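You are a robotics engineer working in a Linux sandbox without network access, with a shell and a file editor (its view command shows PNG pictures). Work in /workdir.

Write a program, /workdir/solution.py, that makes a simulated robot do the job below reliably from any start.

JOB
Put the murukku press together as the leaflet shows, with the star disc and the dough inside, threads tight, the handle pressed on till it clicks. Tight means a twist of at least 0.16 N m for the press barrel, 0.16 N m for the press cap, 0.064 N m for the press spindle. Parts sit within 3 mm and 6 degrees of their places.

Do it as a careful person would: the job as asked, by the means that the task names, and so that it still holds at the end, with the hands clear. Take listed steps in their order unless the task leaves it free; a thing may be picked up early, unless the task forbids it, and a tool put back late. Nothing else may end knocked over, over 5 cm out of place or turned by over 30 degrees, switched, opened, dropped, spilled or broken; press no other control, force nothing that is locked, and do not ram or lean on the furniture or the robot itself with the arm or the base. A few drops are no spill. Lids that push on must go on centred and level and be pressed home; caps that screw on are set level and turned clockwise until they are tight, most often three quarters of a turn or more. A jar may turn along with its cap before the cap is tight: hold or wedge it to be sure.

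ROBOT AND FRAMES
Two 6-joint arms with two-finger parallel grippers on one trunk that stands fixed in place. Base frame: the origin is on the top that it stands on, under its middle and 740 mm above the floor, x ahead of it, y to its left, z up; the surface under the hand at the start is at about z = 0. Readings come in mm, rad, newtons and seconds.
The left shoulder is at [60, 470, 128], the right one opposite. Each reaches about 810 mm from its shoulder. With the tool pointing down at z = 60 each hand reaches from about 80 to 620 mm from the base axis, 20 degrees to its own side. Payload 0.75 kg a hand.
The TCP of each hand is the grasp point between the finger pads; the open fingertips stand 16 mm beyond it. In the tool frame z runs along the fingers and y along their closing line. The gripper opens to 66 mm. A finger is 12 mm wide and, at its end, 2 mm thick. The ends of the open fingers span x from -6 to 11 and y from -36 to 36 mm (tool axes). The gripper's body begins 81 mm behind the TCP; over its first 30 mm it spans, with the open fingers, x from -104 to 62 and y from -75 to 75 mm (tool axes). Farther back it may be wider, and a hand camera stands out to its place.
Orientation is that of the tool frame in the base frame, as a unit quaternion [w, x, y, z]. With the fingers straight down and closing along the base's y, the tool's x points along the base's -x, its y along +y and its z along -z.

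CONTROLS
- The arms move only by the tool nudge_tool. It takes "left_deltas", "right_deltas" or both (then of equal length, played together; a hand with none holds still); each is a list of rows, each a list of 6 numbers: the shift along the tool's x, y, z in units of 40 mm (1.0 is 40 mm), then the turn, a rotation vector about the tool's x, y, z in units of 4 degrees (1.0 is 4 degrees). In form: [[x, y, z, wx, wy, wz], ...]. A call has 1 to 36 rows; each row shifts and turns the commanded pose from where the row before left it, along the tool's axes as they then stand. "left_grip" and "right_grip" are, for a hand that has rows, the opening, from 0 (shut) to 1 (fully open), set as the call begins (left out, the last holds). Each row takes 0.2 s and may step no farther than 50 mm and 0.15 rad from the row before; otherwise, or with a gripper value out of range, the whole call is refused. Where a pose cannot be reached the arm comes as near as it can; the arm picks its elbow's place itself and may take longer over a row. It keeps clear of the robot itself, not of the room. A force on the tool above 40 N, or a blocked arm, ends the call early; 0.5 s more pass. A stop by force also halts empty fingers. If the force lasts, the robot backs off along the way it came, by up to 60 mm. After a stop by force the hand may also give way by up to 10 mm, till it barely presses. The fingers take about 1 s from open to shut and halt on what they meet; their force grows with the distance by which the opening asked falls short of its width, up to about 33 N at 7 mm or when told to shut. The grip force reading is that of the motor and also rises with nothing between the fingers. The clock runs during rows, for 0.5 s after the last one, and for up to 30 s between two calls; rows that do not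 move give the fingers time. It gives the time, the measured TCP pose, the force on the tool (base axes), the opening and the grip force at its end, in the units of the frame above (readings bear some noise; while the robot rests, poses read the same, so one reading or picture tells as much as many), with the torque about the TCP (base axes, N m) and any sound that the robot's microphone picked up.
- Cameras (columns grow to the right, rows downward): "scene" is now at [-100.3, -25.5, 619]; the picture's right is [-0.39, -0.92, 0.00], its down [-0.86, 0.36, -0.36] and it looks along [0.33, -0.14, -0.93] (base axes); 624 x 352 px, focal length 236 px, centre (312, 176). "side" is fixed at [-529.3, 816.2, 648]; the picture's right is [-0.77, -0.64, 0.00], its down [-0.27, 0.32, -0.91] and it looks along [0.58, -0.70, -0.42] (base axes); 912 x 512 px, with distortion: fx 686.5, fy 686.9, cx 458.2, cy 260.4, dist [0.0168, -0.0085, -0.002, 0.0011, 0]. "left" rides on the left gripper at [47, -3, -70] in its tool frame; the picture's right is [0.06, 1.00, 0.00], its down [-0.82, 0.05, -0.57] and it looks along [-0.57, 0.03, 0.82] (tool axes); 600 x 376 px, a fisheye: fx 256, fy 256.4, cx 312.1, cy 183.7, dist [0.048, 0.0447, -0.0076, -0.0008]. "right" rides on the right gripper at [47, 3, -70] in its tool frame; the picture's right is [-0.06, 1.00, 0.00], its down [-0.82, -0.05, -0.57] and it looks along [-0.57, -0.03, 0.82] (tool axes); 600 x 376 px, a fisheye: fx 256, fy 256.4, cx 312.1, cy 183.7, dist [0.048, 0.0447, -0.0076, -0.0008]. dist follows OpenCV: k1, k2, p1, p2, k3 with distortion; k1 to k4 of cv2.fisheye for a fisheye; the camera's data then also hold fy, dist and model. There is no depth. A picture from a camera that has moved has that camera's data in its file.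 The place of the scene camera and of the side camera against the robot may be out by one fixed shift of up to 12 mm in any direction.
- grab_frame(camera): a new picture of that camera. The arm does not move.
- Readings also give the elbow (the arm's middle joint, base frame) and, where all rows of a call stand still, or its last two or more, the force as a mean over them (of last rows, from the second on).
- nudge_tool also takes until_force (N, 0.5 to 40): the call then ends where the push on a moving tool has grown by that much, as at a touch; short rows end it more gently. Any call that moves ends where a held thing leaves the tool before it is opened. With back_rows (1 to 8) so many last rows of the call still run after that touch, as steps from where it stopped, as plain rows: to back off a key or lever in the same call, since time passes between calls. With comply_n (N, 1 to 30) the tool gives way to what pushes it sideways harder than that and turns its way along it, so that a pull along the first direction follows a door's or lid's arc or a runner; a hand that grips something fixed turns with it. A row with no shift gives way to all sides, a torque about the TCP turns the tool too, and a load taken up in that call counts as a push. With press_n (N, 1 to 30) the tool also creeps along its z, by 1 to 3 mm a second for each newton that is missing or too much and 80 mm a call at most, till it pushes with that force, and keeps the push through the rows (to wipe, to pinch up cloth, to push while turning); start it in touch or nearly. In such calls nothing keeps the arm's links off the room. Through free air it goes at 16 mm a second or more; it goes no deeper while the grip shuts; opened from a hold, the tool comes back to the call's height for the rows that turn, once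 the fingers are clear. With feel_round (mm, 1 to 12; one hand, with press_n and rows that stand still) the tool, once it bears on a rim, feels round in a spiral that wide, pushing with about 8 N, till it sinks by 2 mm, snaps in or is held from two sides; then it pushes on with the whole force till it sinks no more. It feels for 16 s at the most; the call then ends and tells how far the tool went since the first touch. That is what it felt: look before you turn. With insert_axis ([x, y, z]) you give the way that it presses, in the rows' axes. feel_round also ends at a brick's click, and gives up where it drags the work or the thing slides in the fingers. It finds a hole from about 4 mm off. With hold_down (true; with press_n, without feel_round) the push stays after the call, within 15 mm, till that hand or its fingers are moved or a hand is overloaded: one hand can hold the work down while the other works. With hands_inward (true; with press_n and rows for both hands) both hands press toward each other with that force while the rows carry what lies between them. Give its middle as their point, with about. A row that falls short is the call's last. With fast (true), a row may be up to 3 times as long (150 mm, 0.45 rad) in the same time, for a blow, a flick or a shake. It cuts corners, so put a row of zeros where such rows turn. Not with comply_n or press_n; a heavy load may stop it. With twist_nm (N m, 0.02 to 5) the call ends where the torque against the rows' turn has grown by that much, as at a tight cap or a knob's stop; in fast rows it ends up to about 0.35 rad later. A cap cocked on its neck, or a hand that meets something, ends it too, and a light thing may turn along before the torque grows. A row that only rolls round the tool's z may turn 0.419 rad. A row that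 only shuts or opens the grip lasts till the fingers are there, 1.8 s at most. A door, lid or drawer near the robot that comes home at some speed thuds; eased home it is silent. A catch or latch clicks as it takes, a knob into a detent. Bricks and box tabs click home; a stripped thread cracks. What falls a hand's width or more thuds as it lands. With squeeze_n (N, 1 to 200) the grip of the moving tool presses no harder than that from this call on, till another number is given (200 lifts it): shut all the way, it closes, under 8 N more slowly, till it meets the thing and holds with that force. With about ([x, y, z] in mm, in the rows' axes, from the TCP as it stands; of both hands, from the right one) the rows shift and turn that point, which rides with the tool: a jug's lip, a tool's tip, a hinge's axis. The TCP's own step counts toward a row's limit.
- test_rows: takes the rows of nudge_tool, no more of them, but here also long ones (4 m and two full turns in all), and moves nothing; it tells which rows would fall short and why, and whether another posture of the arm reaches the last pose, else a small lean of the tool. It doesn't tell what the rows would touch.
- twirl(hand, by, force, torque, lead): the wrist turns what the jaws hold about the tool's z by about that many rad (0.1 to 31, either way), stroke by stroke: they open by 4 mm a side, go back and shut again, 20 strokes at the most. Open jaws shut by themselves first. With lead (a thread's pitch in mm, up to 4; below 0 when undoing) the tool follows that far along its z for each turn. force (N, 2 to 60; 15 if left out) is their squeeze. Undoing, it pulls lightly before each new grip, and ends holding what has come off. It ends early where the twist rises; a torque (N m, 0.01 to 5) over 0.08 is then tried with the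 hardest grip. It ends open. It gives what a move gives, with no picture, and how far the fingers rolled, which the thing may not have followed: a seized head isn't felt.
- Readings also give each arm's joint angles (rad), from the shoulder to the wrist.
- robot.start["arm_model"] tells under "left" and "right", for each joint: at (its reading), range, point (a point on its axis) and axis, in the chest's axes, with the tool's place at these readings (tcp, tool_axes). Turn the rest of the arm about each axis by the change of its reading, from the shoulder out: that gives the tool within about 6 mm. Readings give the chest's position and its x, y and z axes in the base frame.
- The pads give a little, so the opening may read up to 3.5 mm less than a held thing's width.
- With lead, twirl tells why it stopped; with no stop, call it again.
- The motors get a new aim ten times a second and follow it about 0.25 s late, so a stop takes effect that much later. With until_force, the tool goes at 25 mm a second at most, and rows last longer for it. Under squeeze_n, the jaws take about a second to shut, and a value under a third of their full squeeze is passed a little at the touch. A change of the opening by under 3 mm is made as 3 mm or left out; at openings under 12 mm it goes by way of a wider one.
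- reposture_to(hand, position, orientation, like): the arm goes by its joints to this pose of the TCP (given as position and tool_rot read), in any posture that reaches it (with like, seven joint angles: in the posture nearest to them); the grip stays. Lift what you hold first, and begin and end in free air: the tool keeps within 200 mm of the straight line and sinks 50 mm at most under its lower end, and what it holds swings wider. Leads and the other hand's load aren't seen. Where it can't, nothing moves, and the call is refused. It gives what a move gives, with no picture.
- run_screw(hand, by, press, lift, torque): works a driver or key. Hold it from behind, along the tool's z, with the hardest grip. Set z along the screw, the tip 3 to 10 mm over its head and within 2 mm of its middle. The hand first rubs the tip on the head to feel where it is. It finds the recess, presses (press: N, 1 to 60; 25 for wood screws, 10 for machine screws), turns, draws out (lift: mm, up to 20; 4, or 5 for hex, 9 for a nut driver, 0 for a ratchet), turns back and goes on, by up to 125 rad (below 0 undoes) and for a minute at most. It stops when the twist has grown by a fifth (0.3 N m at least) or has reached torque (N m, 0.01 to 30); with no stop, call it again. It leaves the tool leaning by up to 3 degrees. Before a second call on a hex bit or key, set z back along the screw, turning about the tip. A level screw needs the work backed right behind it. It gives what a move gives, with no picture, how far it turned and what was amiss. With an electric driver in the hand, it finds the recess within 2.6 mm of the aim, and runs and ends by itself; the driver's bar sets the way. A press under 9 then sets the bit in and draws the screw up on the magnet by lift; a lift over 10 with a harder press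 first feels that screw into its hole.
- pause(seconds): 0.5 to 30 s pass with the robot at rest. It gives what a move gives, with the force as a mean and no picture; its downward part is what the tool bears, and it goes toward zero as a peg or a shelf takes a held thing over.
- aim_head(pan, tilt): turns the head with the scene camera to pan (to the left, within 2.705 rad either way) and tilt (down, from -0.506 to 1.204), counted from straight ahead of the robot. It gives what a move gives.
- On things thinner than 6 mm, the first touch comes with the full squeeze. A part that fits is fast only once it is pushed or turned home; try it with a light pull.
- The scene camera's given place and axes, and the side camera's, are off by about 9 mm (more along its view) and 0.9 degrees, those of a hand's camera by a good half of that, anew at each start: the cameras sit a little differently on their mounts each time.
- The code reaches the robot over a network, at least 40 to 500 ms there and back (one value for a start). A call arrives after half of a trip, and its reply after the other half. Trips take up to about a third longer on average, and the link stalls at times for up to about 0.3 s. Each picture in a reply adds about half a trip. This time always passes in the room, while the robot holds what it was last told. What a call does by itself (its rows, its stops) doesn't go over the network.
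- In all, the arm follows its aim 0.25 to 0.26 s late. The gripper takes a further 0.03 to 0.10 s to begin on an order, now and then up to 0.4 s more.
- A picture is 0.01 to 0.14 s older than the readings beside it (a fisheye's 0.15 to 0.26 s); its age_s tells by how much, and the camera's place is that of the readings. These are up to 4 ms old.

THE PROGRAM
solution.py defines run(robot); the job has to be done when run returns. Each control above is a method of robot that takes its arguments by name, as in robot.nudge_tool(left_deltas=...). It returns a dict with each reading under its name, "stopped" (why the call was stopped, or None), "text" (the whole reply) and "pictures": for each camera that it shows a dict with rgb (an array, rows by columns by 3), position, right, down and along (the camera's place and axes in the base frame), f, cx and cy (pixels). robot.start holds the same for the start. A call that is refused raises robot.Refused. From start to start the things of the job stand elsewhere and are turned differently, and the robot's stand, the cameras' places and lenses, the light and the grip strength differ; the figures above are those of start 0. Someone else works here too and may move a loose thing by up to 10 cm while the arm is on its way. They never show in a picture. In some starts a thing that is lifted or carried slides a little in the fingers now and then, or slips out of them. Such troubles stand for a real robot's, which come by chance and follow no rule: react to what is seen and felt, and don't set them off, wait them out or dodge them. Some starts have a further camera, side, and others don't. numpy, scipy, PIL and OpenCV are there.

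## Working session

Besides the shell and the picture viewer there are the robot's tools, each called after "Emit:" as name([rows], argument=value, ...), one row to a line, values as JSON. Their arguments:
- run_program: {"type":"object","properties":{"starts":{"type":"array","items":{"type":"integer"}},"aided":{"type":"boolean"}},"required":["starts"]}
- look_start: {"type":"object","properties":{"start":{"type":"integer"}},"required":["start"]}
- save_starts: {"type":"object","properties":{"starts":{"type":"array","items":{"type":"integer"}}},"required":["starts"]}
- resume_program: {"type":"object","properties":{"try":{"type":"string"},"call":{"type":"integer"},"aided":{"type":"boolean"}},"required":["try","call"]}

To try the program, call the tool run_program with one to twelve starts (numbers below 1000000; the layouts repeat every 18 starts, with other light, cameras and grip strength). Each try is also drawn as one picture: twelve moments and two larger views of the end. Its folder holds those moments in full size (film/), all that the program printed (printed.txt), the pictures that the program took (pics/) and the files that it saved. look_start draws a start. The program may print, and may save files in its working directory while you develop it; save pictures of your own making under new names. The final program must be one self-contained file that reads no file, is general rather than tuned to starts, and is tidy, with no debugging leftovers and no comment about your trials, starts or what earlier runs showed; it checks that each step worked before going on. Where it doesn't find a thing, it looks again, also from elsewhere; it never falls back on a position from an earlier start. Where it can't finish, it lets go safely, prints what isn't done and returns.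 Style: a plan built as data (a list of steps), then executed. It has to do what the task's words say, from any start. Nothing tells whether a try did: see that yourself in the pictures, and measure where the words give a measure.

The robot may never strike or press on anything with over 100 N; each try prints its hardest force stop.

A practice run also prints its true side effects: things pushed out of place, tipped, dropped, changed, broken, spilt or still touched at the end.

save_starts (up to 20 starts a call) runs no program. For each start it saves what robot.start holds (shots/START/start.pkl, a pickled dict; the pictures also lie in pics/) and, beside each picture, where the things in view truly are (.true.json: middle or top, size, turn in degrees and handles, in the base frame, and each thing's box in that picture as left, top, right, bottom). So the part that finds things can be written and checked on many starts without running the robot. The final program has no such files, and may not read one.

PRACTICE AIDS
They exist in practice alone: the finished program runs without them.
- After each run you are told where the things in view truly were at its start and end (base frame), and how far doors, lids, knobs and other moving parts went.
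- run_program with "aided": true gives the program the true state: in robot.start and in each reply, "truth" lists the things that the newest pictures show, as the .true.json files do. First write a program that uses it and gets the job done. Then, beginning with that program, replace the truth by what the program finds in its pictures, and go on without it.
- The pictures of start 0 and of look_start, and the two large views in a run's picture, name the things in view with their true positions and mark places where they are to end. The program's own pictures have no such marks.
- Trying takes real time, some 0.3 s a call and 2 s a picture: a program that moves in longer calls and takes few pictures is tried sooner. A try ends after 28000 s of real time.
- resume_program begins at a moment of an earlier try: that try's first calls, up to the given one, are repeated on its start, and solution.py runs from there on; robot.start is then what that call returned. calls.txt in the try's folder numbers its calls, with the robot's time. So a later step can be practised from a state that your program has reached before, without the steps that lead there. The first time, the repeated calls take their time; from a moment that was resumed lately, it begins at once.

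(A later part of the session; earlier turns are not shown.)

View /workdir/v/a.png

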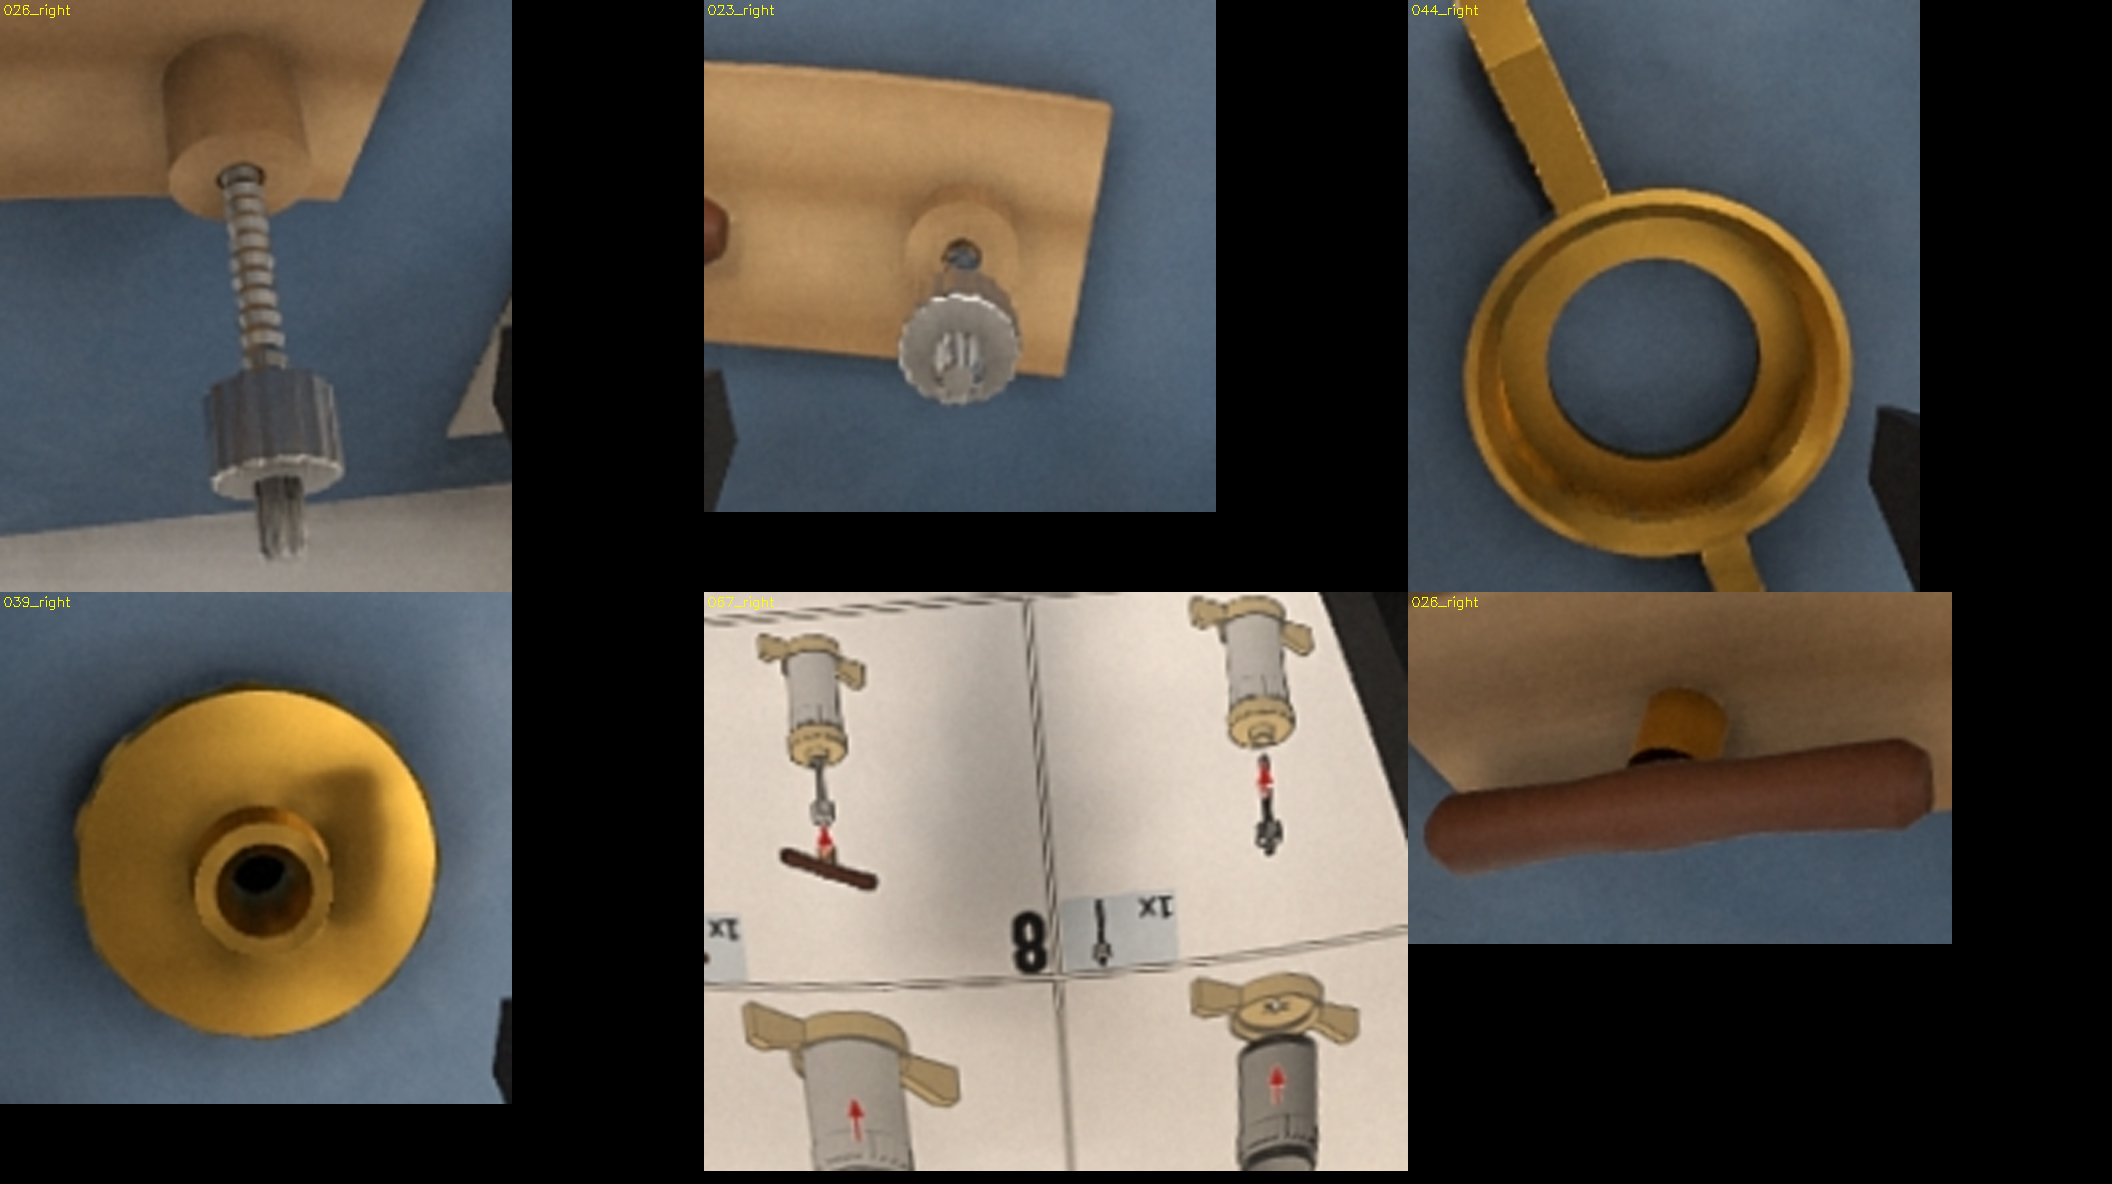

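```bash
cd /workdir && mkdir -p dev && cat > dev/base0.py <<'EOF'
import numpy as np, time, os, pickle
from scipy.spatial.transform import Rotation as Rot
def qR(q): return Rot.from_quat([q[1],q[2],q[3],q[0]]).as_matrix()
def Rq(R):
    q=Rot.from_matrix(R).as_quat(); return [float(q[3]),float(q[0]),float(q[1]),float(q[2])]
DOWN=np.diag([-1.,1,-1])
def ori(yaw=0,pitch=0,roll=0):
    return Rot.from_euler('z',yaw,degrees=True).as_matrix()@Rot.from_euler('y',-pitch,degrees=True).as_matrix()@Rot.from_euler('x',roll,degrees=True).as_matrix()@DOWN
def rows(p0,R0,p1,R1,step=30,rstep=0.14):
    rv=Rot.from_matrix(R0.T@R1).as_rotvec()
    n=int(max(1,np.ceil(np.linalg.norm(p1-p0)/step),np.ceil(np.linalg.norm(rv)/rstep)))
    out=[]
    for i in range(n):
        R=R0@Rot.from_rotvec(rv*i/n).as_matrix()
        out.append(list(R.T@(p1-p0)/n/40)+list(np.degrees(rv/n)/4))
    return [[float(x) for x in r] for r in out]
class Bot:
    def __init__(s,robot):
        s.robot=robot; s.r=robot.start; s.log=[('start',None,robot.start)]; s.cmd={}
    def sync(s,h,p=None,R=None):
        p=np.array(s.r[h+'_position']) if p is None else np.array(p,float); R=qR(s.r[h+'_tool_rot']) if R is None else R
        s.r=s.robot.reposture_to(hand=h,position=[float(x) for x in p],orientation=Rq(R)); s.cmd[h]=(p,R); s.log.append(('rep',(h,p,R),s.r))
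    def go(s,h,p,R,step=30,still=0,**k):
        p=np.array(p,float)
        rr=rows(*s.cmd[h],p,R,step)+[[0.]*6]*still
        for i in range(0,len(rr),36):
            s.r=s.robot.nudge_tool(**{h+'_deltas':rr[i:i+36]},**k)
        s.cmd[h]=(p,R); s.log.append(('go',(h,p,R),s.r))
        if s.r['stopped']: print('STOP',s.r['stopped'])
    def pic(s,c):
        g=s.robot.grab_frame(camera=c); s.log.append(('pic',(c,s.r),g)); return g
    def save(s): pickle.dump(s.log,open('log.pkl','wb'))
EOF
cat dev/base0.py > solution.py; cat >> solution.py <<'EOF'
def run(robot):
    b=Bot(robot); rng=np.random.default_rng(int(robot.start['left_position'][0]*10))
    t0=time.time()
    for h in ('left','right'):
        p=np.array(robot.start[h+'_position']); p[2]=max(p[2],230); b.sync(h,p,DOWN)
    b.go('left',[250,330,250],DOWN); b.go('right',[250,-330,250],DOWN)
    b.pic('scene')
    for h,sg in (('left',1),('right',-1)):
        b.go(h,[200,sg*250,220],ori(-sg*60))
        for k in range(22):
            while True:
                p=np.array([rng.uniform(20,230),sg*rng.uniform(-40,300),rng.uniform(160,240)])
                if np.hypot(p[0]+25,p[1])>215 and np.hypot(p[0]-60,p[1]-sg*470)>190: break
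            R=ori(-sg*rng.uniform(-20,170),rng.uniform(-10,15),rng.uniform(-8,8))
            if abs(p[1]-b.cmd[h][0][1])>100: b.go(h,[200,sg*170,220],ori(-sg*80))
            else: b.go(h,b.cmd[h][0],ori(-sg*80))
            b.go(h,p,R,still=1); b.pic(h)
        b.go(h,[200,sg*170,220],ori(-sg*80))
        b.go(h,[200,sg*120,170],ori(-sg*80),still=1)
        p,R=b.cmd[h]
        for ax in range(3):
            for d in (8,0,-8,0):
                q=p.copy(); q[ax]+=d; b.go(h,q,R,step=4,still=1)
                if d==0: b.pic(h)
        for d in (6,0,-6,0):
            b.go(h,p,ori(-sg*80+d),still=1)
            if d==0: b.pic(h)
        for w in (0.75,0.5,0.25,0,1):
            b.go(h,p,R,still=6,**{h+'_grip':w}); b.pic(h); print(b.r[h+'_width'])
        b.go(h,[250,sg*330,250],DOWN)
    b.save(); print(time.time()-t0)
EOF
```

```text
(no output)
```

Emit:
run_program(starts=[0,1,2], aided=true)

```text
start 0: the program ran to its end; ended at 299 s after 213 calls; force stops 0; side effects: none; picture: runs/003_start0/film.png
truly, at the start (base frame, mm): press foot ring middle [119.0, -76.0, 12.0], turned -119.0 degrees; star disc middle [66.0, 207.0, 28.0], turned -91.0 degrees; roll of dough middle [239.0, 274.0, 40.0], turned -86.0 degrees; press piston middle [68.0, -217.0, 16.0], turned -105.0 degrees; press barrel middle [179.0, 141.0, 53.0], turned -104.0 degrees; press cap middle [6.0, -296.0, 13.0], turned -81.0 degrees; press spindle middle [261.0, -247.0, 63.0], turned -103.0 degrees; press handle middle [235.0, -359.0, 28.0], turned -103.0 degrees; murukku press leaflet middle [423.0, 54.0, 133.0], turned -90.0 degrees; steel saucer middle [239.0, 274.0, 6.0], turned -86.0 degrees; spindle holder middle [244.0, -320.0, 19.0], turned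 -103.0 degrees; fine-hole disc middle [68.0, 290.0, 28.0], turned -91.0 degrees; ribbon disc middle [65.0, 124.0, 28.0], turned -91.0 degrees; disc holder middle [66.0, 207.0, 13.0], turned -91.0 degrees
truly, at the end (base frame, mm): press foot ring middle [119.0, -76.0, 12.0], turned -119.0 degrees; star disc middle [66.0, 207.0, 28.0], turned -91.0 degrees; roll of dough middle [239.0, 274.0, 40.0], turned -86.0 degrees; press piston middle [68.0, -217.0, 16.0], turned -105.0 degrees; press barrel middle [179.0, 141.0, 53.0], turned -104.0 degrees; press cap middle [6.0, -296.0, 13.0], turned -81.0 degrees; press spindle middle [261.0, -247.0, 63.0], turned -103.0 degrees; press handle middle [235.0, -359.0, 28.0], turned -103.0 degrees; spindle holder middle [244.0, -320.0, 19.0], turned -103.0 degrees; steel saucer middle [239.0, 274.0, 6.0], turned -86.0 degrees; fine-hole disc middle [68.0, 290.0, 28.0], turned -91.0 degrees; disc holder middle [66.0, 207.0, 13.0], turned -91.0 degrees; ribbon disc middle [65.0, 124.0, 28.0], turned -91.0 degrees; murukku press leaflet middle [423.0, 54.0, 133.0], turned -90.0 degrees
50.0
33.0
16.0
0.0
66.0
50.0
33.0
17.0
0.0
65.5
219.44936108589172

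start 1: the program ran to its end; ended at 264 s after 213 calls; force stops 0; side effects: none; picture: runs/003_start1/film.png
truly, at the start (base frame, mm): press foot ring middle [113.0, -11.0, 12.0], turned -106.0 degrees; star disc middle [30.0, 237.0, 28.0], turned -95.0 degrees; roll of dough middle [325.0, 175.0, 40.0], turned -81.0 degrees; press piston middle [40.0, -187.0, 16.0], turned -79.0 degrees; press barrel middle [223.0, 17.0, 53.0], turned -96.0 degrees; press cap middle [67.0, -269.0, 13.0], turned -88.0 degrees; press spindle middle [159.0, -195.0, 63.0], turned -78.0 degrees; press handle middle [183.0, -308.0, 28.0], turned -78.0 degrees; murukku press leaflet middle [416.0, -160.0, 133.0], turned -96.0 degrees; steel saucer middle [325.0, 175.0, 6.0], turned -81.0 degrees; spindle holder middle [175.0, -268.0, 19.0], turned -78.0 degrees; ribbon disc middle [23.0, 154.0, 28.0], turned -95.0 degrees; disc holder middle [30.0, 237.0, 13.0], turned -95.0 degrees; fine-hole disc middle [37.0, 319.0, 28.0], turned -95.0 degrees
truly, at the end (base frame, mm): press foot ring middle [113.0, -11.0, 12.0], turned -106.0 degrees; star disc middle [30.0, 237.0, 28.0], turned -95.0 degrees; roll of dough middle [325.0, 175.0, 40.0], turned -81.0 degrees; press piston middle [40.0, -187.0, 16.0], turned -79.0 degrees; press barrel middle [223.0, 17.0, 53.0], turned -96.0 degrees; press cap middle [67.0, -269.0, 13.0], turned -88.0 degrees; press spindle middle [159.0, -195.0, 63.0], turned -78.0 degrees; press handle middle [183.0, -308.0, 28.0], turned -78.0 degrees; spindle holder middle [175.0, -268.0, 19.0], turned -78.0 degrees; murukku press leaflet middle [416.0, -160.0, 133.0], turned -96.0 degrees; steel saucer middle [325.0, 175.0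, 6.0], turned -81.0 degrees; fine-hole disc middle [37.0, 319.0, 28.0], turned -95.0 degrees; disc holder middle [30.0, 237.0, 13.0], turned -95.0 degrees; ribbon disc middle [23.0, 154.0, 28.0], turned -95.0 degrees
50.0
33.0
17.0
0.0
66.0
50.0
33.0
17.0
0.0
66.0
201.69058060646057

start 2: the program ran to its end; ended at 274 s after 213 calls; force stops 0; side effects: none; picture: runs/003_start2/film.png
truly, at the start (base frame, mm): press foot ring middle [133.0, -65.0, 12.0], turned -95.0 degrees; star disc middle [-15.0, 236.0, 28.0], turned -84.0 degrees; roll of dough middle [285.0, 163.0, 40.0], turned -80.0 degrees; press piston middle [-72.0, -80.0, 16.0], turned -114.0 degrees; press barrel middle [84.0, 66.0, 53.0], turned -84.0 degrees; press cap middle [63.0, -304.0, 13.0], turned -98.0 degrees; press spindle middle [206.0, -186.0, 63.0], turned -98.0 degrees; press handle middle [189.0, -300.0, 28.0], turned -98.0 degrees; murukku press leaflet middle [406.0, -158.0, 133.0], turned -82.0 degrees; steel saucer middle [285.0, 163.0, 6.0], turned -80.0 degrees; spindle holder middle [195.0, -260.0, 19.0], turned -98.0 degrees; ribbon disc middle [-7.0, 154.0, 28.0], turned -84.0 degrees; disc holder middle [-15.0, 236.0, 13.0], turned -84.0 degrees
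truly, at the end (base frame, mm): press foot ring middle [133.0, -65.0, 12.0], turned -95.0 degrees; star disc middle [-15.0, 236.0, 28.0], turned -84.0 degrees; roll of dough middle [285.0, 163.0, 40.0], turned -80.0 degrees; press piston middle [-72.0, -80.0, 16.0], turned -114.0 degrees; press barrel middle [84.0, 66.0, 53.0], turned -84.0 degrees; press cap middle [63.0, -304.0, 13.0], turned -98.0 degrees; press spindle middle [206.0, -186.0, 63.0], turned -98.0 degrees; press handle middle [189.0, -300.0, 28.0], turned -98.0 degrees; spindle holder middle [195.0, -260.0, 19.0], turned -98.0 degrees; murukku press leaflet middle [406.0, -158.0, 133.0], turned -82.0 degrees; steel saucer middle [285.0, 163.0, 6.0], turned -80.0 degrees; fine-hole disc middle [-24.0, 319.0, 28.0], turned -84.0 degrees; disc holder middle [-15.0, 236.0, 13.0], turned -84.0 degrees; ribbon disc middle [-7.0, 154.0, 28.0], turned -84.0 degrees
50.0
33.0
17.0
0.0
65.9
50.0
33.0
17.0
0.0
65.5
205.27878069877625
```

```bash
ls /workdir/runs
```

```text
002_start0
003_start0
003_start1
003_start2
```

```bash
cd /workdir && cat > dev/kin0.py <<'EOF'
import numpy as np
from scipy.spatial.transform import Rotation as Rot
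IDX=[0,1,3,4,5,6]
def rv(v): return Rot.from_rotvec(v).as_matrix()
class Arm:
    def __init__(s,m):
        s.at=np.array(m['at'])[IDX]; s.pt=np.array(m['point'])[IDX]+[0,0,128]; a=np.array(m['axis'])[IDX]; s.ax=a/np.linalg.norm(a,axis=1)[:,None]
        s.tcp=np.array(m['tcp'])+[0,0,128]; s.R=Rot.from_matrix(np.array(m['tool_axes']).T).as_matrix()
    def fk(s,q,jac=False):
        R=np.eye(3); t=np.zeros(3); A=[];P=[]
        for i in range(6):
            A.append(R@s.ax[i]); P.append(R@s.pt[i]+t)
            Ri=rv(s.ax[i]*(q[i]-s.at[i])); t=t+R@(s.pt[i]-Ri@s.pt[i]); R=R@Ri
        p=R@s.tcp+t; Rt=R@s.R
        if not jac: return p,Rt
        A=np.array(A);P=np.array(P)
        return p,Rt,np.vstack([np.cross(A,p-P).T,A.T])
    def ik(s,p,R,q):
        q=np.array(q,float)
        for _ in range(20):
            p0,R0,J=s.fk(q,True)
            e=np.r_[p-p0,Rot.from_matrix(R@R0.T).as_rotvec()]
            q+=np.linalg.solve(J,e)
            if np.abs(e).max()<1e-7: break
        return q
EOF
cat > /tmp/a.py <<'EOF'
import sys,pickle; sys.path.insert(0,'dev')
from kin0 import *; from base0 import qR
np.set_printoptions(precision=1,suppress=True,linewidth=150)
for st in (0,1,2):
  L=pickle.load(open(f'runs/003_start{st}/log.pkl','rb'))
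  S=L[0][2]
  for h in ('left','right'):
    arm=Arm(S['arm_model'][h]); prev=None; D=[];E=[]
    for k,a,r in L[1:]:
        if k in('go','rep') and a[0]==h:
            q=np.array(r[h+'_joint angles'])[IDX]; p,R=arm.fk(q)
            E.append(np.r_[p-r[h+'_position'],1000*Rot.from_matrix(R@qR(r[h+'_tool_rot']).T).as_rotvec()])
            qc=arm.ik(a[1],a[2],q)
            if prev is not None: D.append(np.r_[(q-qc)*1000,np.sign(qc-prev)*(abs(qc-prev)>0.03)])
            prev=qc
    D=np.array(D); E=np.array(E)
    print(st,h,'fk err',E.mean(0),E.std(0))
    for sg in (1,-1):
        print('   dir',sg,' '.join(f'{D[D[:,6+j]==sg,j].mean():6.1f}±{D[D[:,6+j]==sg,j].std():3.1f}' for j in range(6)))
    if st==0 and h=='left': print(D[-24:,:6])
EOF
python3 /tmp/a.py
```

```text
0 left fk err [-0.1 -0.1 -0.   0.2  0.  -0.2] [0.2 0.3 0.3 1.3 0.8 1.2]
   dir 1   -6.5±3.1    3.7±3.6    1.1±5.0   -2.7±2.5   -2.9±4.9   -8.1±3.4
   dir -1    3.5±3.5   18.1±6.2   18.3±7.4    1.9±1.7    0.7±3.3    5.3±4.2
[[  1.6  20.1  -2.7  -1.8   2.    2.9]
 [-10.5   2.3  15.2   0.1   6.9  -8.3]
 [  4.1   8.5  14.8   0.1   3.1   3.3]
 [-10.5  18.3   2.2   0.1   3.9  -8.3]
 [ -7.3  27.7  -4.7   0.1   3.4  -7.1]
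 [  5.5  18.3   5.2   0.1   0.9   4.7]
 [  2.6  29.3  -4.    0.1   3.2   1.8]
 [ -5.5   7.3  14.2   0.1   0.9  -6.3]
 [ -9.2   7.2  12.3   0.1   1.9  -9. ]
 [ -1.5  28.3  -1.8   0.1   1.9  -1.3]
 [ -1.5  27.6  16.7   0.1  -1.   -1.3]
 [ -1.5  23.3  -1.8   0.1   1.9  -1.3]
 [ -1.5  18.4  -1.6   0.1   1.6  -1.3]
 [ -1.5  23.3  14.2   0.1   1.9  -1.3]
 [ -1.4  23.3  10.2   0.    1.9  -1. ]
 [ -1.5  23.3  10.2   0.1   0.9   5.7]
 [ -1.5  23.3  10.2  -1.8  -1.1   9.4]
 [ -1.5  23.3  10.2   0.1  -3.1  -6.3]
 [ -1.5  23.3  10.2   2.1  -1.1  -4.3]
 [ -1.5  23.3  10.2  -2.9   0.9  -2.3]
 [ -1.5  23.3  10.2   0.1   1.9  -1.3]
 [ -1.5  23.3  10.2   0.1   0.9  -1.3]
 [ -1.5  23.3  10.2   0.1  -3.1  -1.3]
 [  7.   19.6   2.5   1.5   1.5  -4. ]]
0 right fk err [-0.2 -0.   0.1  0.2  0.3  0.3] [0.3 0.2 0.3 1.3 1.  1.3]
   dir 1   -4.8±3.0    3.0±4.9    1.2±4.3   -3.1±2.3   -3.9±6.6   -6.5±4.1
   dir -1    6.3±3.2   19.0±5.4   20.2±10.5    1.4±1.8    2.4±3.5    7.8±4.8
1 left fk err [0.  0.  0.  0.1 0.1 0.2] [0.2 0.2 0.2 1.2 1.  1.3]
   dir 1   -7.0±4.7    0.5±3.9    7.1±4.9   -3.7±2.1   -2.9±4.7   -8.8±5.7
   dir -1    5.5±4.4   13.1±7.1   22.9±6.0    3.6±2.4    0.2±3.4    5.5±4.1
1 right fk err [-0.1  0.  -0.1  0.1  0.   0.1] [0.2 0.2 0.3 1.3 1.  1.1]
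   dir 1   -6.2±3.6    6.5±43.1   10.8±10.9   -2.4±2.1    5.4±48.5  -10.5±6.9
   dir -1    2.3±5.8   11.4±11.0   13.3±78.5    1.6±2.8   -2.3±6.2    2.2±6.4
2 left fk err [-0.   0.1  0.1 -0.2  0.1  0.2] [0.2 0.2 0.3 1.3 1.  1.1]
   dir 1   -6.3±2.5    3.2±3.9    2.7±5.8   -3.2±2.5   -2.1±3.6   -9.2±4.0
   dir -1    2.3±3.7   16.1±6.7   22.2±4.2    2.0±2.8   -0.0±3.9    2.7±3.4
2 right fk err [ 0.1 -0.1  0.   0.2 -0.2 -0.2] [0.3 0.2 0.2 1.2 1.1 1.2]
   dir 1   -7.8±3.5    4.9±4.0    0.3±7.6   -3.2±2.2   -3.6±2.5   -8.6±3.0
   dir -1    2.4±4.5   17.5±7.7   18.0±5.3    2.5±1.9    0.1±3.9    3.4±5.7
```

```bash
cd /workdir && cat > dev/vis0.py <<'EOF'
import numpy as np, cv2
from scipy.spatial.transform import Rotation as Rot
def rv(v): return Rot.from_rotvec(v).as_matrix()
def proj(pic,X):
    """X in camera axes -> pixels"""
    if pic.get('model')=='fisheye':
        r=np.hypot(X[...,0],X[...,1])+1e-9; th=np.arctan2(r,X[...,2]); k=pic['dist']; t2=th*th
        td=th*(1+t2*(k[0]+t2*(k[1]+t2*(k[2]+t2*k[3])))); td=np.where(th>1.3,th*1.2,td)
        return np.stack([pic['cx']+pic['f']*td*X[...,0]/r,pic['cy']+pic['fy']*td*X[...,1]/r],-1)
    z=np.maximum(X[...,2],1e-3)
    return np.stack([pic['cx']+pic['f']*X[...,0]/z,pic['cy']+pic['f']*X[...,1]/z],-1)
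def campose(pic):
    R=np.stack([pic['right'],pic['down'],pic['along']],1); return np.array(pic['position'],float),Rot.from_matrix(R).as_matrix()
def circ(r,z,n=48):
    a=np.arange(n)*2*np.pi/n; return np.c_[r*np.cos(a),r*np.sin(a),np.full(n,z)]
def rect(a,b,z,n=14):
    c=np.array([[a,b],[-a,b],[-a,-b],[a,-b],[a,b]]); t=(np.arange(n)[:,None]+.5)/n
    P=np.vstack([c[i]+(c[i+1]-c[i])*t for i in range(4)]); return np.c_[P,np.full(len(P),z)]
WIRE={'press foot ring':[circ(30,16),circ(18,3)],'star disc':[circ(24.4,29)],'ribbon disc':[circ(24.4,29)],'fine-hole disc':[circ(24.4,29)],
'roll of dough':[circ(19,75)],'steel saucer':[circ(61,12)],'press piston':[circ(21,18),circ(7,31)],'press barrel':[circ(25,105),circ(25,0)],'press cap':[circ(29,16),circ(9,26)],
'press spindle':[circ(11,100)],'spindle holder':[rect(110,40,12)],'disc holder':[rect(125,40,12)]}
def overlay(pic,truth,c,R,sc=1):
    im=cv2.resize(pic['rgb'][...,::-1].copy(),None,fx=sc,fy=sc,interpolation=cv2.INTER_CUBIC)
    for t in truth:
        for w in WIRE.get(t['name'],[]):
            X=w@rv([0,0,np.radians(t['yaw'])]).T+[t['centre'][0],t['centre'][1],0]
            for u in proj(pic,(X-c)@R):
                if abs(u).max()<2000: cv2.circle(im,tuple(int(round(x)) for x in (u+.5)*sc-.5),0 if sc>1 else 1,(0,255,0),-1)
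    return im
EOF
cat > /tmp/a.py <<'EOF'
import sys,pickle; sys.path.insert(0,'dev')
from vis0 import *
ims=[]
for st in (0,1):
  L=pickle.load(open(f'runs/003_start{st}/log.pkl','rb')); T=L[0][2]['truth']
  P=[r['pictures'][a[0]] for k,a,r in L if k=='pic']
  for i in (2,5,40): ims.append(overlay(P[i],T,*campose(P[i])))
cv2.imwrite('v/a.png',np.vstack([np.hstack(ims[:3]),np.hstack(ims[3:])]))
EOF
python3 /tmp/a.py
```

```text
(no output)
```

View /workdir/v/a.png

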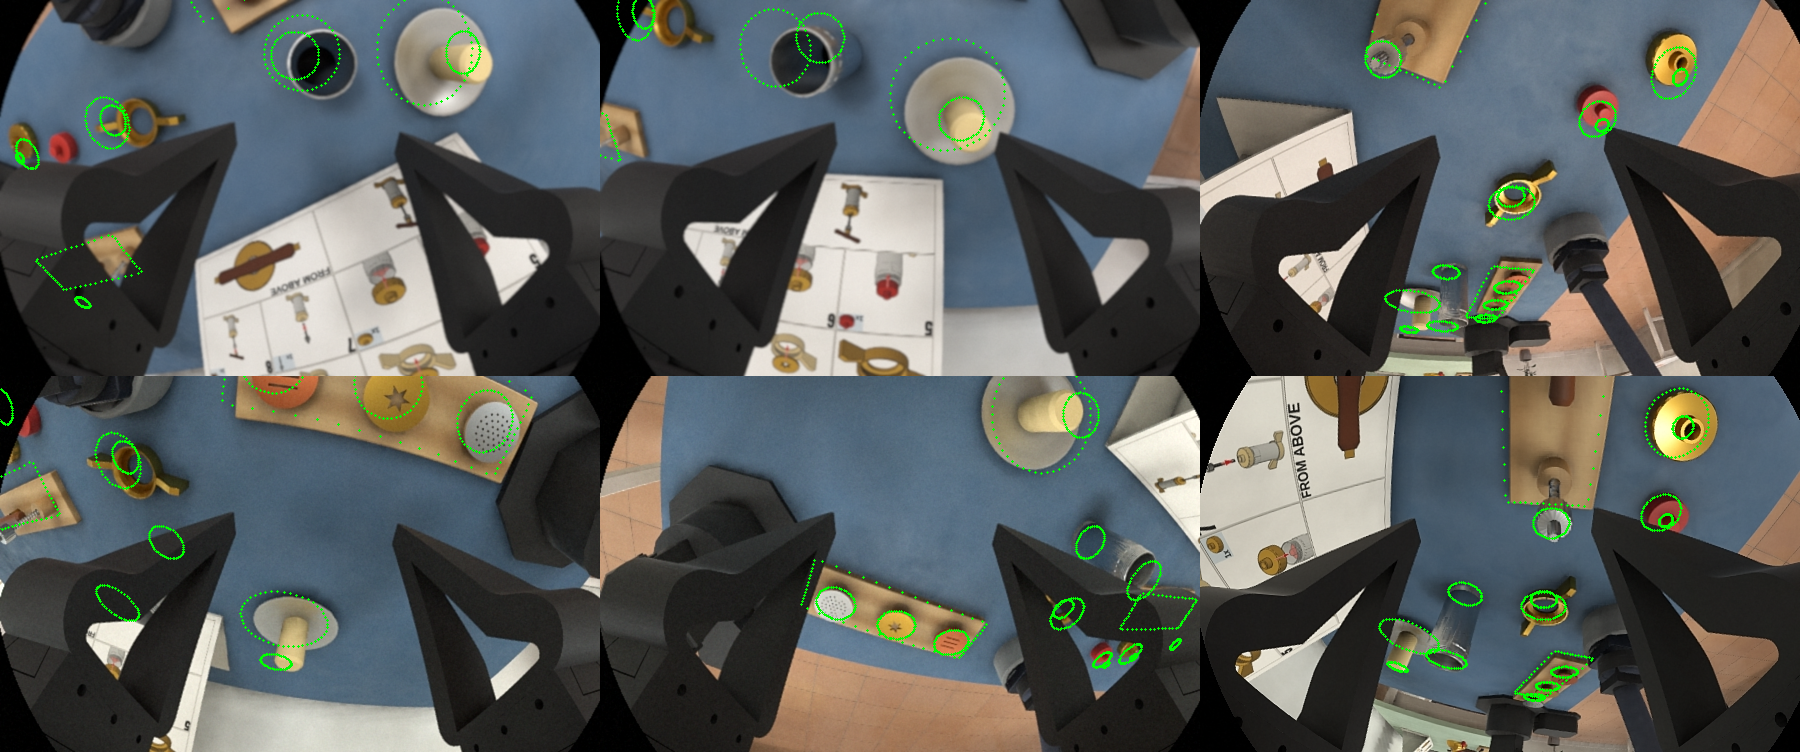

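```bash
cd /workdir && cat > /tmp/a.py <<'EOF'
import sys,pickle; sys.path.insert(0,'dev')
from vis0 import *
L=pickle.load(open(f'runs/003_start0/log.pkl','rb'))
P=[r['pictures'][a[0]] for k,a,r in L if k=='pic']
print(len(P))
def g(im): return (255*(im[...,::-1]/255.)**0.6).astype(np.uint8)
ims=[cv2.resize(g(P[i]['rgb'])[100:],None,fx=1.6,fy=1.6,interpolation=cv2.INTER_CUBIC) for i in (70,67,68,69)]
cv2.imwrite('v/a.png',np.vstack([np.hstack(ims[:2]),np.hstack(ims[2:])]))
from base0 import qR
for st in (0,1,2):
  S=pickle.load(open(f'shots/{st}/start.pkl','rb'))
  for h in ('left','right'):
    c,R=campose(S['pictures'][h]); Rt=qR(S[h+'_tool_rot'])
    print(h,np.round(Rt.T@(c-S[h+'_position']),1),np.round(Rt.T@R,3).T.tolist())
EOF
python3 /tmp/a.py
```

```text
71
left [ 47.7  -3.6 -70.5] [[0.059, 0.998, -0.001], [-0.818, 0.048, -0.574], [-0.573, 0.035, 0.819]]
right [ 47.3   2.2 -70.8] [[-0.059, 0.998, -0.001], [-0.818, -0.049, -0.574], [-0.573, -0.033, 0.819]]
left [ 47.6  -3.6 -70.1] [[0.061, 0.998, 0.001], [-0.817, 0.05, -0.574], [-0.573, 0.034, 0.819]]
right [ 47.2   2.3 -71. ] [[-0.061, 0.998, -0.0], [-0.817, -0.05, -0.574], [-0.573, -0.035, 0.819]]
left [ 47.6  -3.5 -70.1] [[0.06, 0.998, -0.0], [-0.817, 0.049, -0.574], [-0.573, 0.035, 0.819]]
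right [ 47.4   2.2 -70.9] [[-0.059, 0.998, -0.001], [-0.817, -0.049, -0.574], [-0.573, -0.033, 0.819]]
```

View /workdir/v/a.png

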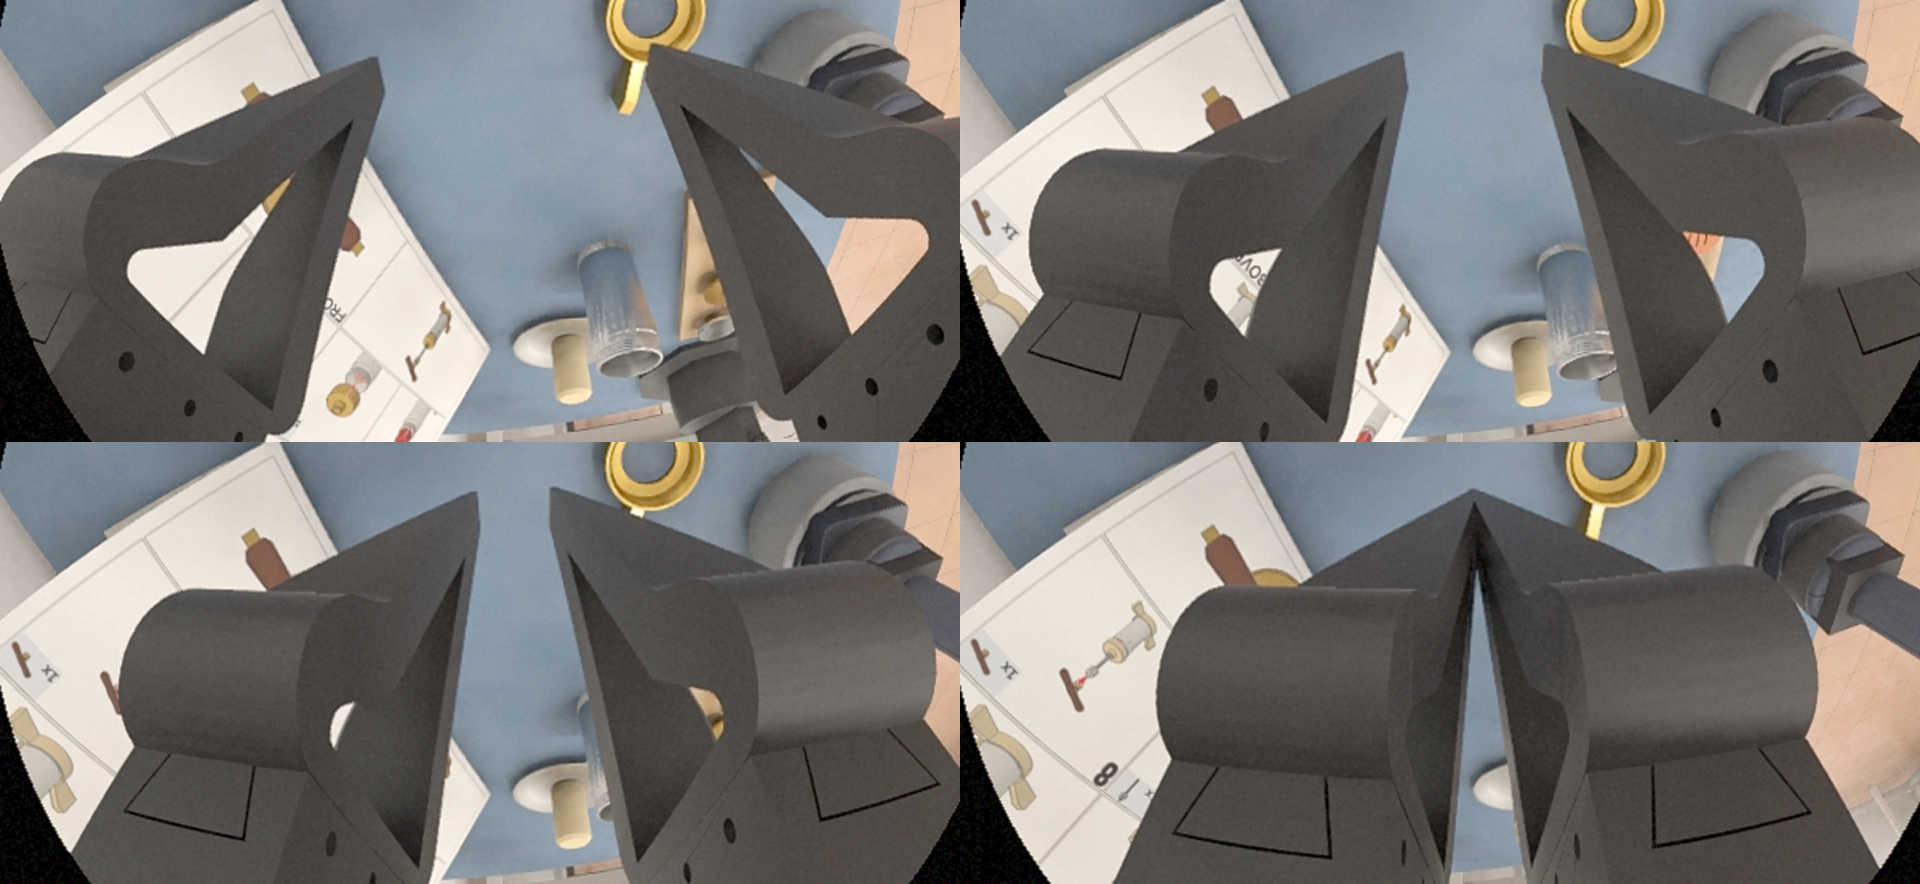

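```bash
cd /workdir && cat > dev/eng.py <<'EOF'
import numpy as np, cv2
from scipy.spatial.transform import Rotation as Rot
def rv(v): return cv2.Rodrigues(np.asarray(v,float).reshape(3,1))[0]
def unit(v): return v/(np.linalg.norm(v,axis=-1,keepdims=True)+1e-12)
class Pic:
    def __init__(s,d):
        s.d=d; s.rgb=d['rgb']; s.fish=d.get('model')=='fisheye'; s.f=np.array([d['f'],d.get('fy',d['f'])]); s.c0=np.array([d['cx'],d['cy']])
        R=np.stack([d['right'],d['down'],d['along']],1); s.R=Rot.from_matrix(R).as_matrix(); s.c=np.array(d['position'],float)
        im=s.rgb.astype(np.float32); r,g,b=im[...,0],im[...,1],im[...,2]
        s.feat=cv2.GaussianBlur(np.dstack([(r+g+b)/3,(r-b),(g-(r+b)/2)]),(0,0),0.7)
        s.h,s.w=r.shape
        if s.fish:
            s.th=np.linspace(0,1.45,400); s.td=s.warp(s.th)
    def warp(s,th):
        k=s.d['dist']; t2=th*th; return th*(1+t2*(k[0]+t2*(k[1]+t2*(k[2]+t2*k[3]))))
    def proj(s,X):
        if s.fish:
            r=np.hypot(X[...,0],X[...,1])+1e-9; th=np.arctan2(r,X[...,2]); k=np.where(th<1.4,s.warp(th),th*1.3)/r
        else: k=1/np.maximum(X[...,2],1e-3)
        return s.c0+s.f*X[...,:2]*k[...,None]
    def ray(s,u):
        x=(np.asarray(u,float)-s.c0)/s.f
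        if not s.fish: return unit(np.concatenate([x,np.ones_like(x[...,:1])],-1))
        r=np.linalg.norm(x,axis=-1,keepdims=True)+1e-9; th=np.interp(r,s.td,s.th)
        return np.concatenate([x/r*np.sin(th),np.cos(th)],-1)
    def inside(s,u,m=3):
        ok=(u[...,0]>m)&(u[...,0]<s.w-1-m)&(u[...,1]>m)&(u[...,1]<s.h-1-m)
        if s.fish: ok&=np.linalg.norm(u-s.c0,axis=-1)<285
        return ok
    def at(s,img,u):
        sh=u.shape[:-1]; u=u.reshape(sh[0],-1,2).astype(np.float32)
        o=cv2.remap(img,u[...,0],u[...,1],cv2.INTER_LINEAR,borderMode=cv2.BORDER_REPLICATE)
        return o.reshape(sh+img.shape[2:])
    def edges(s,X,T,L):
        """X points, T tangents in camera axes. Returns plane normals, strength, offset px"""
        u=s.proj(X); t=unit(s.proj(X+T*0.05)-u); n=np.c_[t[:,1],-t[:,0]]
        ss=np.arange(-L-1,L+1.01,0.5)
        U=u[:,None,None]+n[:,None,None]*ss[None,:,None,None]+t[:,None,None]*np.array([-1,0,1.])[None,None,:,None]
        F=s.at(s.feat,U).mean(2); G=np.linalg.norm(F[:,2:]-F[:,:-2],axis=-1); ss=ss[1:-1]
        pk=(G[:,1:-1]>=G[:,2:])&(G[:,1:-1]>G[:,:-2])
        sc=pk*np.sqrt(G[:,1:-1])*np.exp(-0.5*(ss[1:-1]/(0.7*L))**2)
        k=sc.argmax(1)+1; i=np.arange(len(k)); a,b,c=G[i,k-1],G[i,k],G[i,k+1]
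        off=ss[k]+0.25*(a-c)/np.minimum(a-2*b+c,-1e-6); off=np.clip(off,-L-1,L+1)
        e=u+n*off[:,None]; r0=s.ray(e); m=unit(np.cross(r0,s.ray(e+t*.5)))
        m*=np.sign(((s.ray(e+n)-r0)*m).sum(1))[:,None]
        return m,b*(sc.max(1)>0),off,e
def tube_hit(P,c,ri,ro,z0,z1,eps=0.25):
    D=c-P; dz=np.where(abs(D[:,2])<1e-9,1e-9,D[:,2])
    a=(z0+eps-P[:,2])/dz; b=(z1-eps-P[:,2])/dz; t0=np.maximum(np.minimum(a,b),0); t1=np.minimum(np.maximum(a,b),1)
    tm=np.clip(-(P[:,:2]*D[:,:2]).sum(1)/((D[:,:2]**2).sum(1)+1e-9),t0,t1)
    r=lambda t:np.linalg.norm(P[:,:2]+D[:,:2]*t[:,None],axis=1)
    return (t1>t0)&(r(tm)<ro-eps)&(np.maximum(r(t0),r(t1))>(ri+eps if ri else -1))
def box_hit(P,c,lo,hi,eps=0.25):
    D=c-P; D=np.where(abs(D)<1e-9,1e-9,D); a=(np.array(lo)+eps-P)/D; b=(np.array(hi)-eps-P)/D
    return np.minimum(np.maximum(a,b).min(1),1)>np.maximum(np.minimum(a,b).max(1),0)
def sample(f,c,px):
    """feature -> points, tangents; c camera in the part's axes; px mm per sample"""
    k=f[0]
    if k=='o':
        r,z=f[1:3]; n=int(np.clip(2*np.pi*r/px,10,90)); a=(np.arange(n)+.3)*2*np.pi/n
        return np.c_[r*np.cos(a),r*np.sin(a),np.full(n,z)],np.c_[-np.sin(a),np.cos(a),0*a]
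    if k=='|':
        r,z0,z1=f[1:4]; d=np.hypot(c[0],c[1])
        if d<r*1.25: return np.zeros((0,3)),np.zeros((0,3))
        n=int(np.clip((z1-z0)*d/np.linalg.norm(c-[0,0,(z0+z1)/2])/px,1,30)); z=z0+(z1-z0)*(np.arange(n)+.5)/n; P=[];T=[]
        for sg in (1,-1):
            a=np.arctan2(c[1],c[0])+sg*np.arccos(r/d); P.append(np.c_[np.full(n,r*np.cos(a)),np.full(n,r*np.sin(a)),z]); T.append(np.tile([0,0,1.*sg],(n,1)))
        return np.vstack(P),np.vstack(T)
    if k=='-':
        a,b=np.array(f[1],float),np.array(f[2],float); n=int(np.clip(np.linalg.norm(b-a)/px/1.5,2,30))
        return a+(b-a)*(np.arange(n)[:,None]+.5)/n,np.tile(unit(b-a),(n,1))
EOF
cat > dev/fing.py <<'EOF'
import sys,pickle; sys.path.insert(0,'dev')
from eng import *; from base0 import qR
from scipy.optimize import least_squares
np.set_printoptions(precision=2,suppress=True,linewidth=150)
def mount(h):
    sg=1 if h=='left' else -1
    R=Rot.from_matrix(np.array([[sg*0.060,0.998,0],[-0.8175,sg*0.049,-0.574],[-0.573,sg*0.0343,0.819]]).T).as_matrix()
    return np.array([47.5,-2.9*sg,-70.5]),R
if __name__=='__main__':
  L=pickle.load(open(f'runs/003_start0/log.pkl','rb'))
  P=[r['pictures'][a[0]] for k,a,r in L if k=='pic']; p=Pic(P[70]); c,R=mount('right')
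  def u(x,y,oy=0): return np.array([(x+.5)/1.6-.5,(y-oy+.5)/1.6-.5+100])
  obs=[(65.5,-1,[u(377,57),u(384,92),u(305,405),u(130,157)]),(65.5,1,[u(651,45),u(648,80),u(762,400),u(900,125)]),
     (33,-1,[u(476,492,442),u(479,527,442),u(432,870,442),u(290,582,442)]),(33,1,[u(552,487,442),u(551,522,442),u(620,860,442),u(750,570,442)])]
  def res(x):
    c1=c+x[:3]; R1=rv(x[3:6]/100)@R; Q=x[6:].reshape(4,3); o=[x[:3]/6,x[3:6]/.6,(Q[2,2]+45,Q[3,2]+25)]
    for w,sg,U in obs:
        X=((Q+[0,w/2,0])*[1,sg,1]-c1)@R1
        o+= [p.proj(X[0])-U[0],p.proj(X[1])-U[1],[256*unit(np.cross(X[1],X[2]))@p.ray(U[2]),256*unit(np.cross(X[0],X[3]))@p.ray(U[3])]]
    return np.concatenate(o)
  s=least_squares(res,np.r_[np.zeros(6),5,1,16,-5,1,16,-6,2,-45,15,15,-25]); print(s.x[:6],s.x[6:].reshape(4,3),s.fun)
EOF
python3 dev/fing.py
```

```text
[ 0.   -3.19 -0.    0.87 -0.   -0.44] [[ 22.03 -10.5  -10.66]
 [ 16.11 -10.62 -11.49]
 [  4.4   -7.46 -45.  ]
 [ 25.24  -5.12 -25.  ]] [ 0.   -0.53 -0.    1.45 -0.   -0.73 -0.    0.    0.01 -0.33 -0.32 -0.92 -2.35  1.08  0.03 -0.33 -0.33 -0.43 -2.27  1.   -0.16 -0.19  0.17  0.07
  0.9   1.6  -0.11  0.86  0.19  1.28  0.88  1.69]
```

```bash
cd /workdir && sed -i 's/(33,-1,/(17,-1,/; s/(33,1,/(17,1,/' dev/fing.py && python3 dev/fing.py
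```

```text
[ 0.   -3.32 -0.    0.87  0.   -0.43] [[  9.5    0.46  18.8 ]
 [  0.66   0.27  17.56]
 [-21.2    6.17 -45.  ]
 [ 19.3   16.87 -25.  ]] [ 0.   -0.55 -0.    1.45  0.   -0.72 -0.   -0.    0.02 -0.33 -0.32 -0.92 -2.35  1.08  0.03 -0.33 -0.33 -0.43 -2.27  1.   -0.16 -0.18  0.17  0.07
  0.9   1.6  -0.12  0.86  0.19  1.28  0.88  1.69]
```

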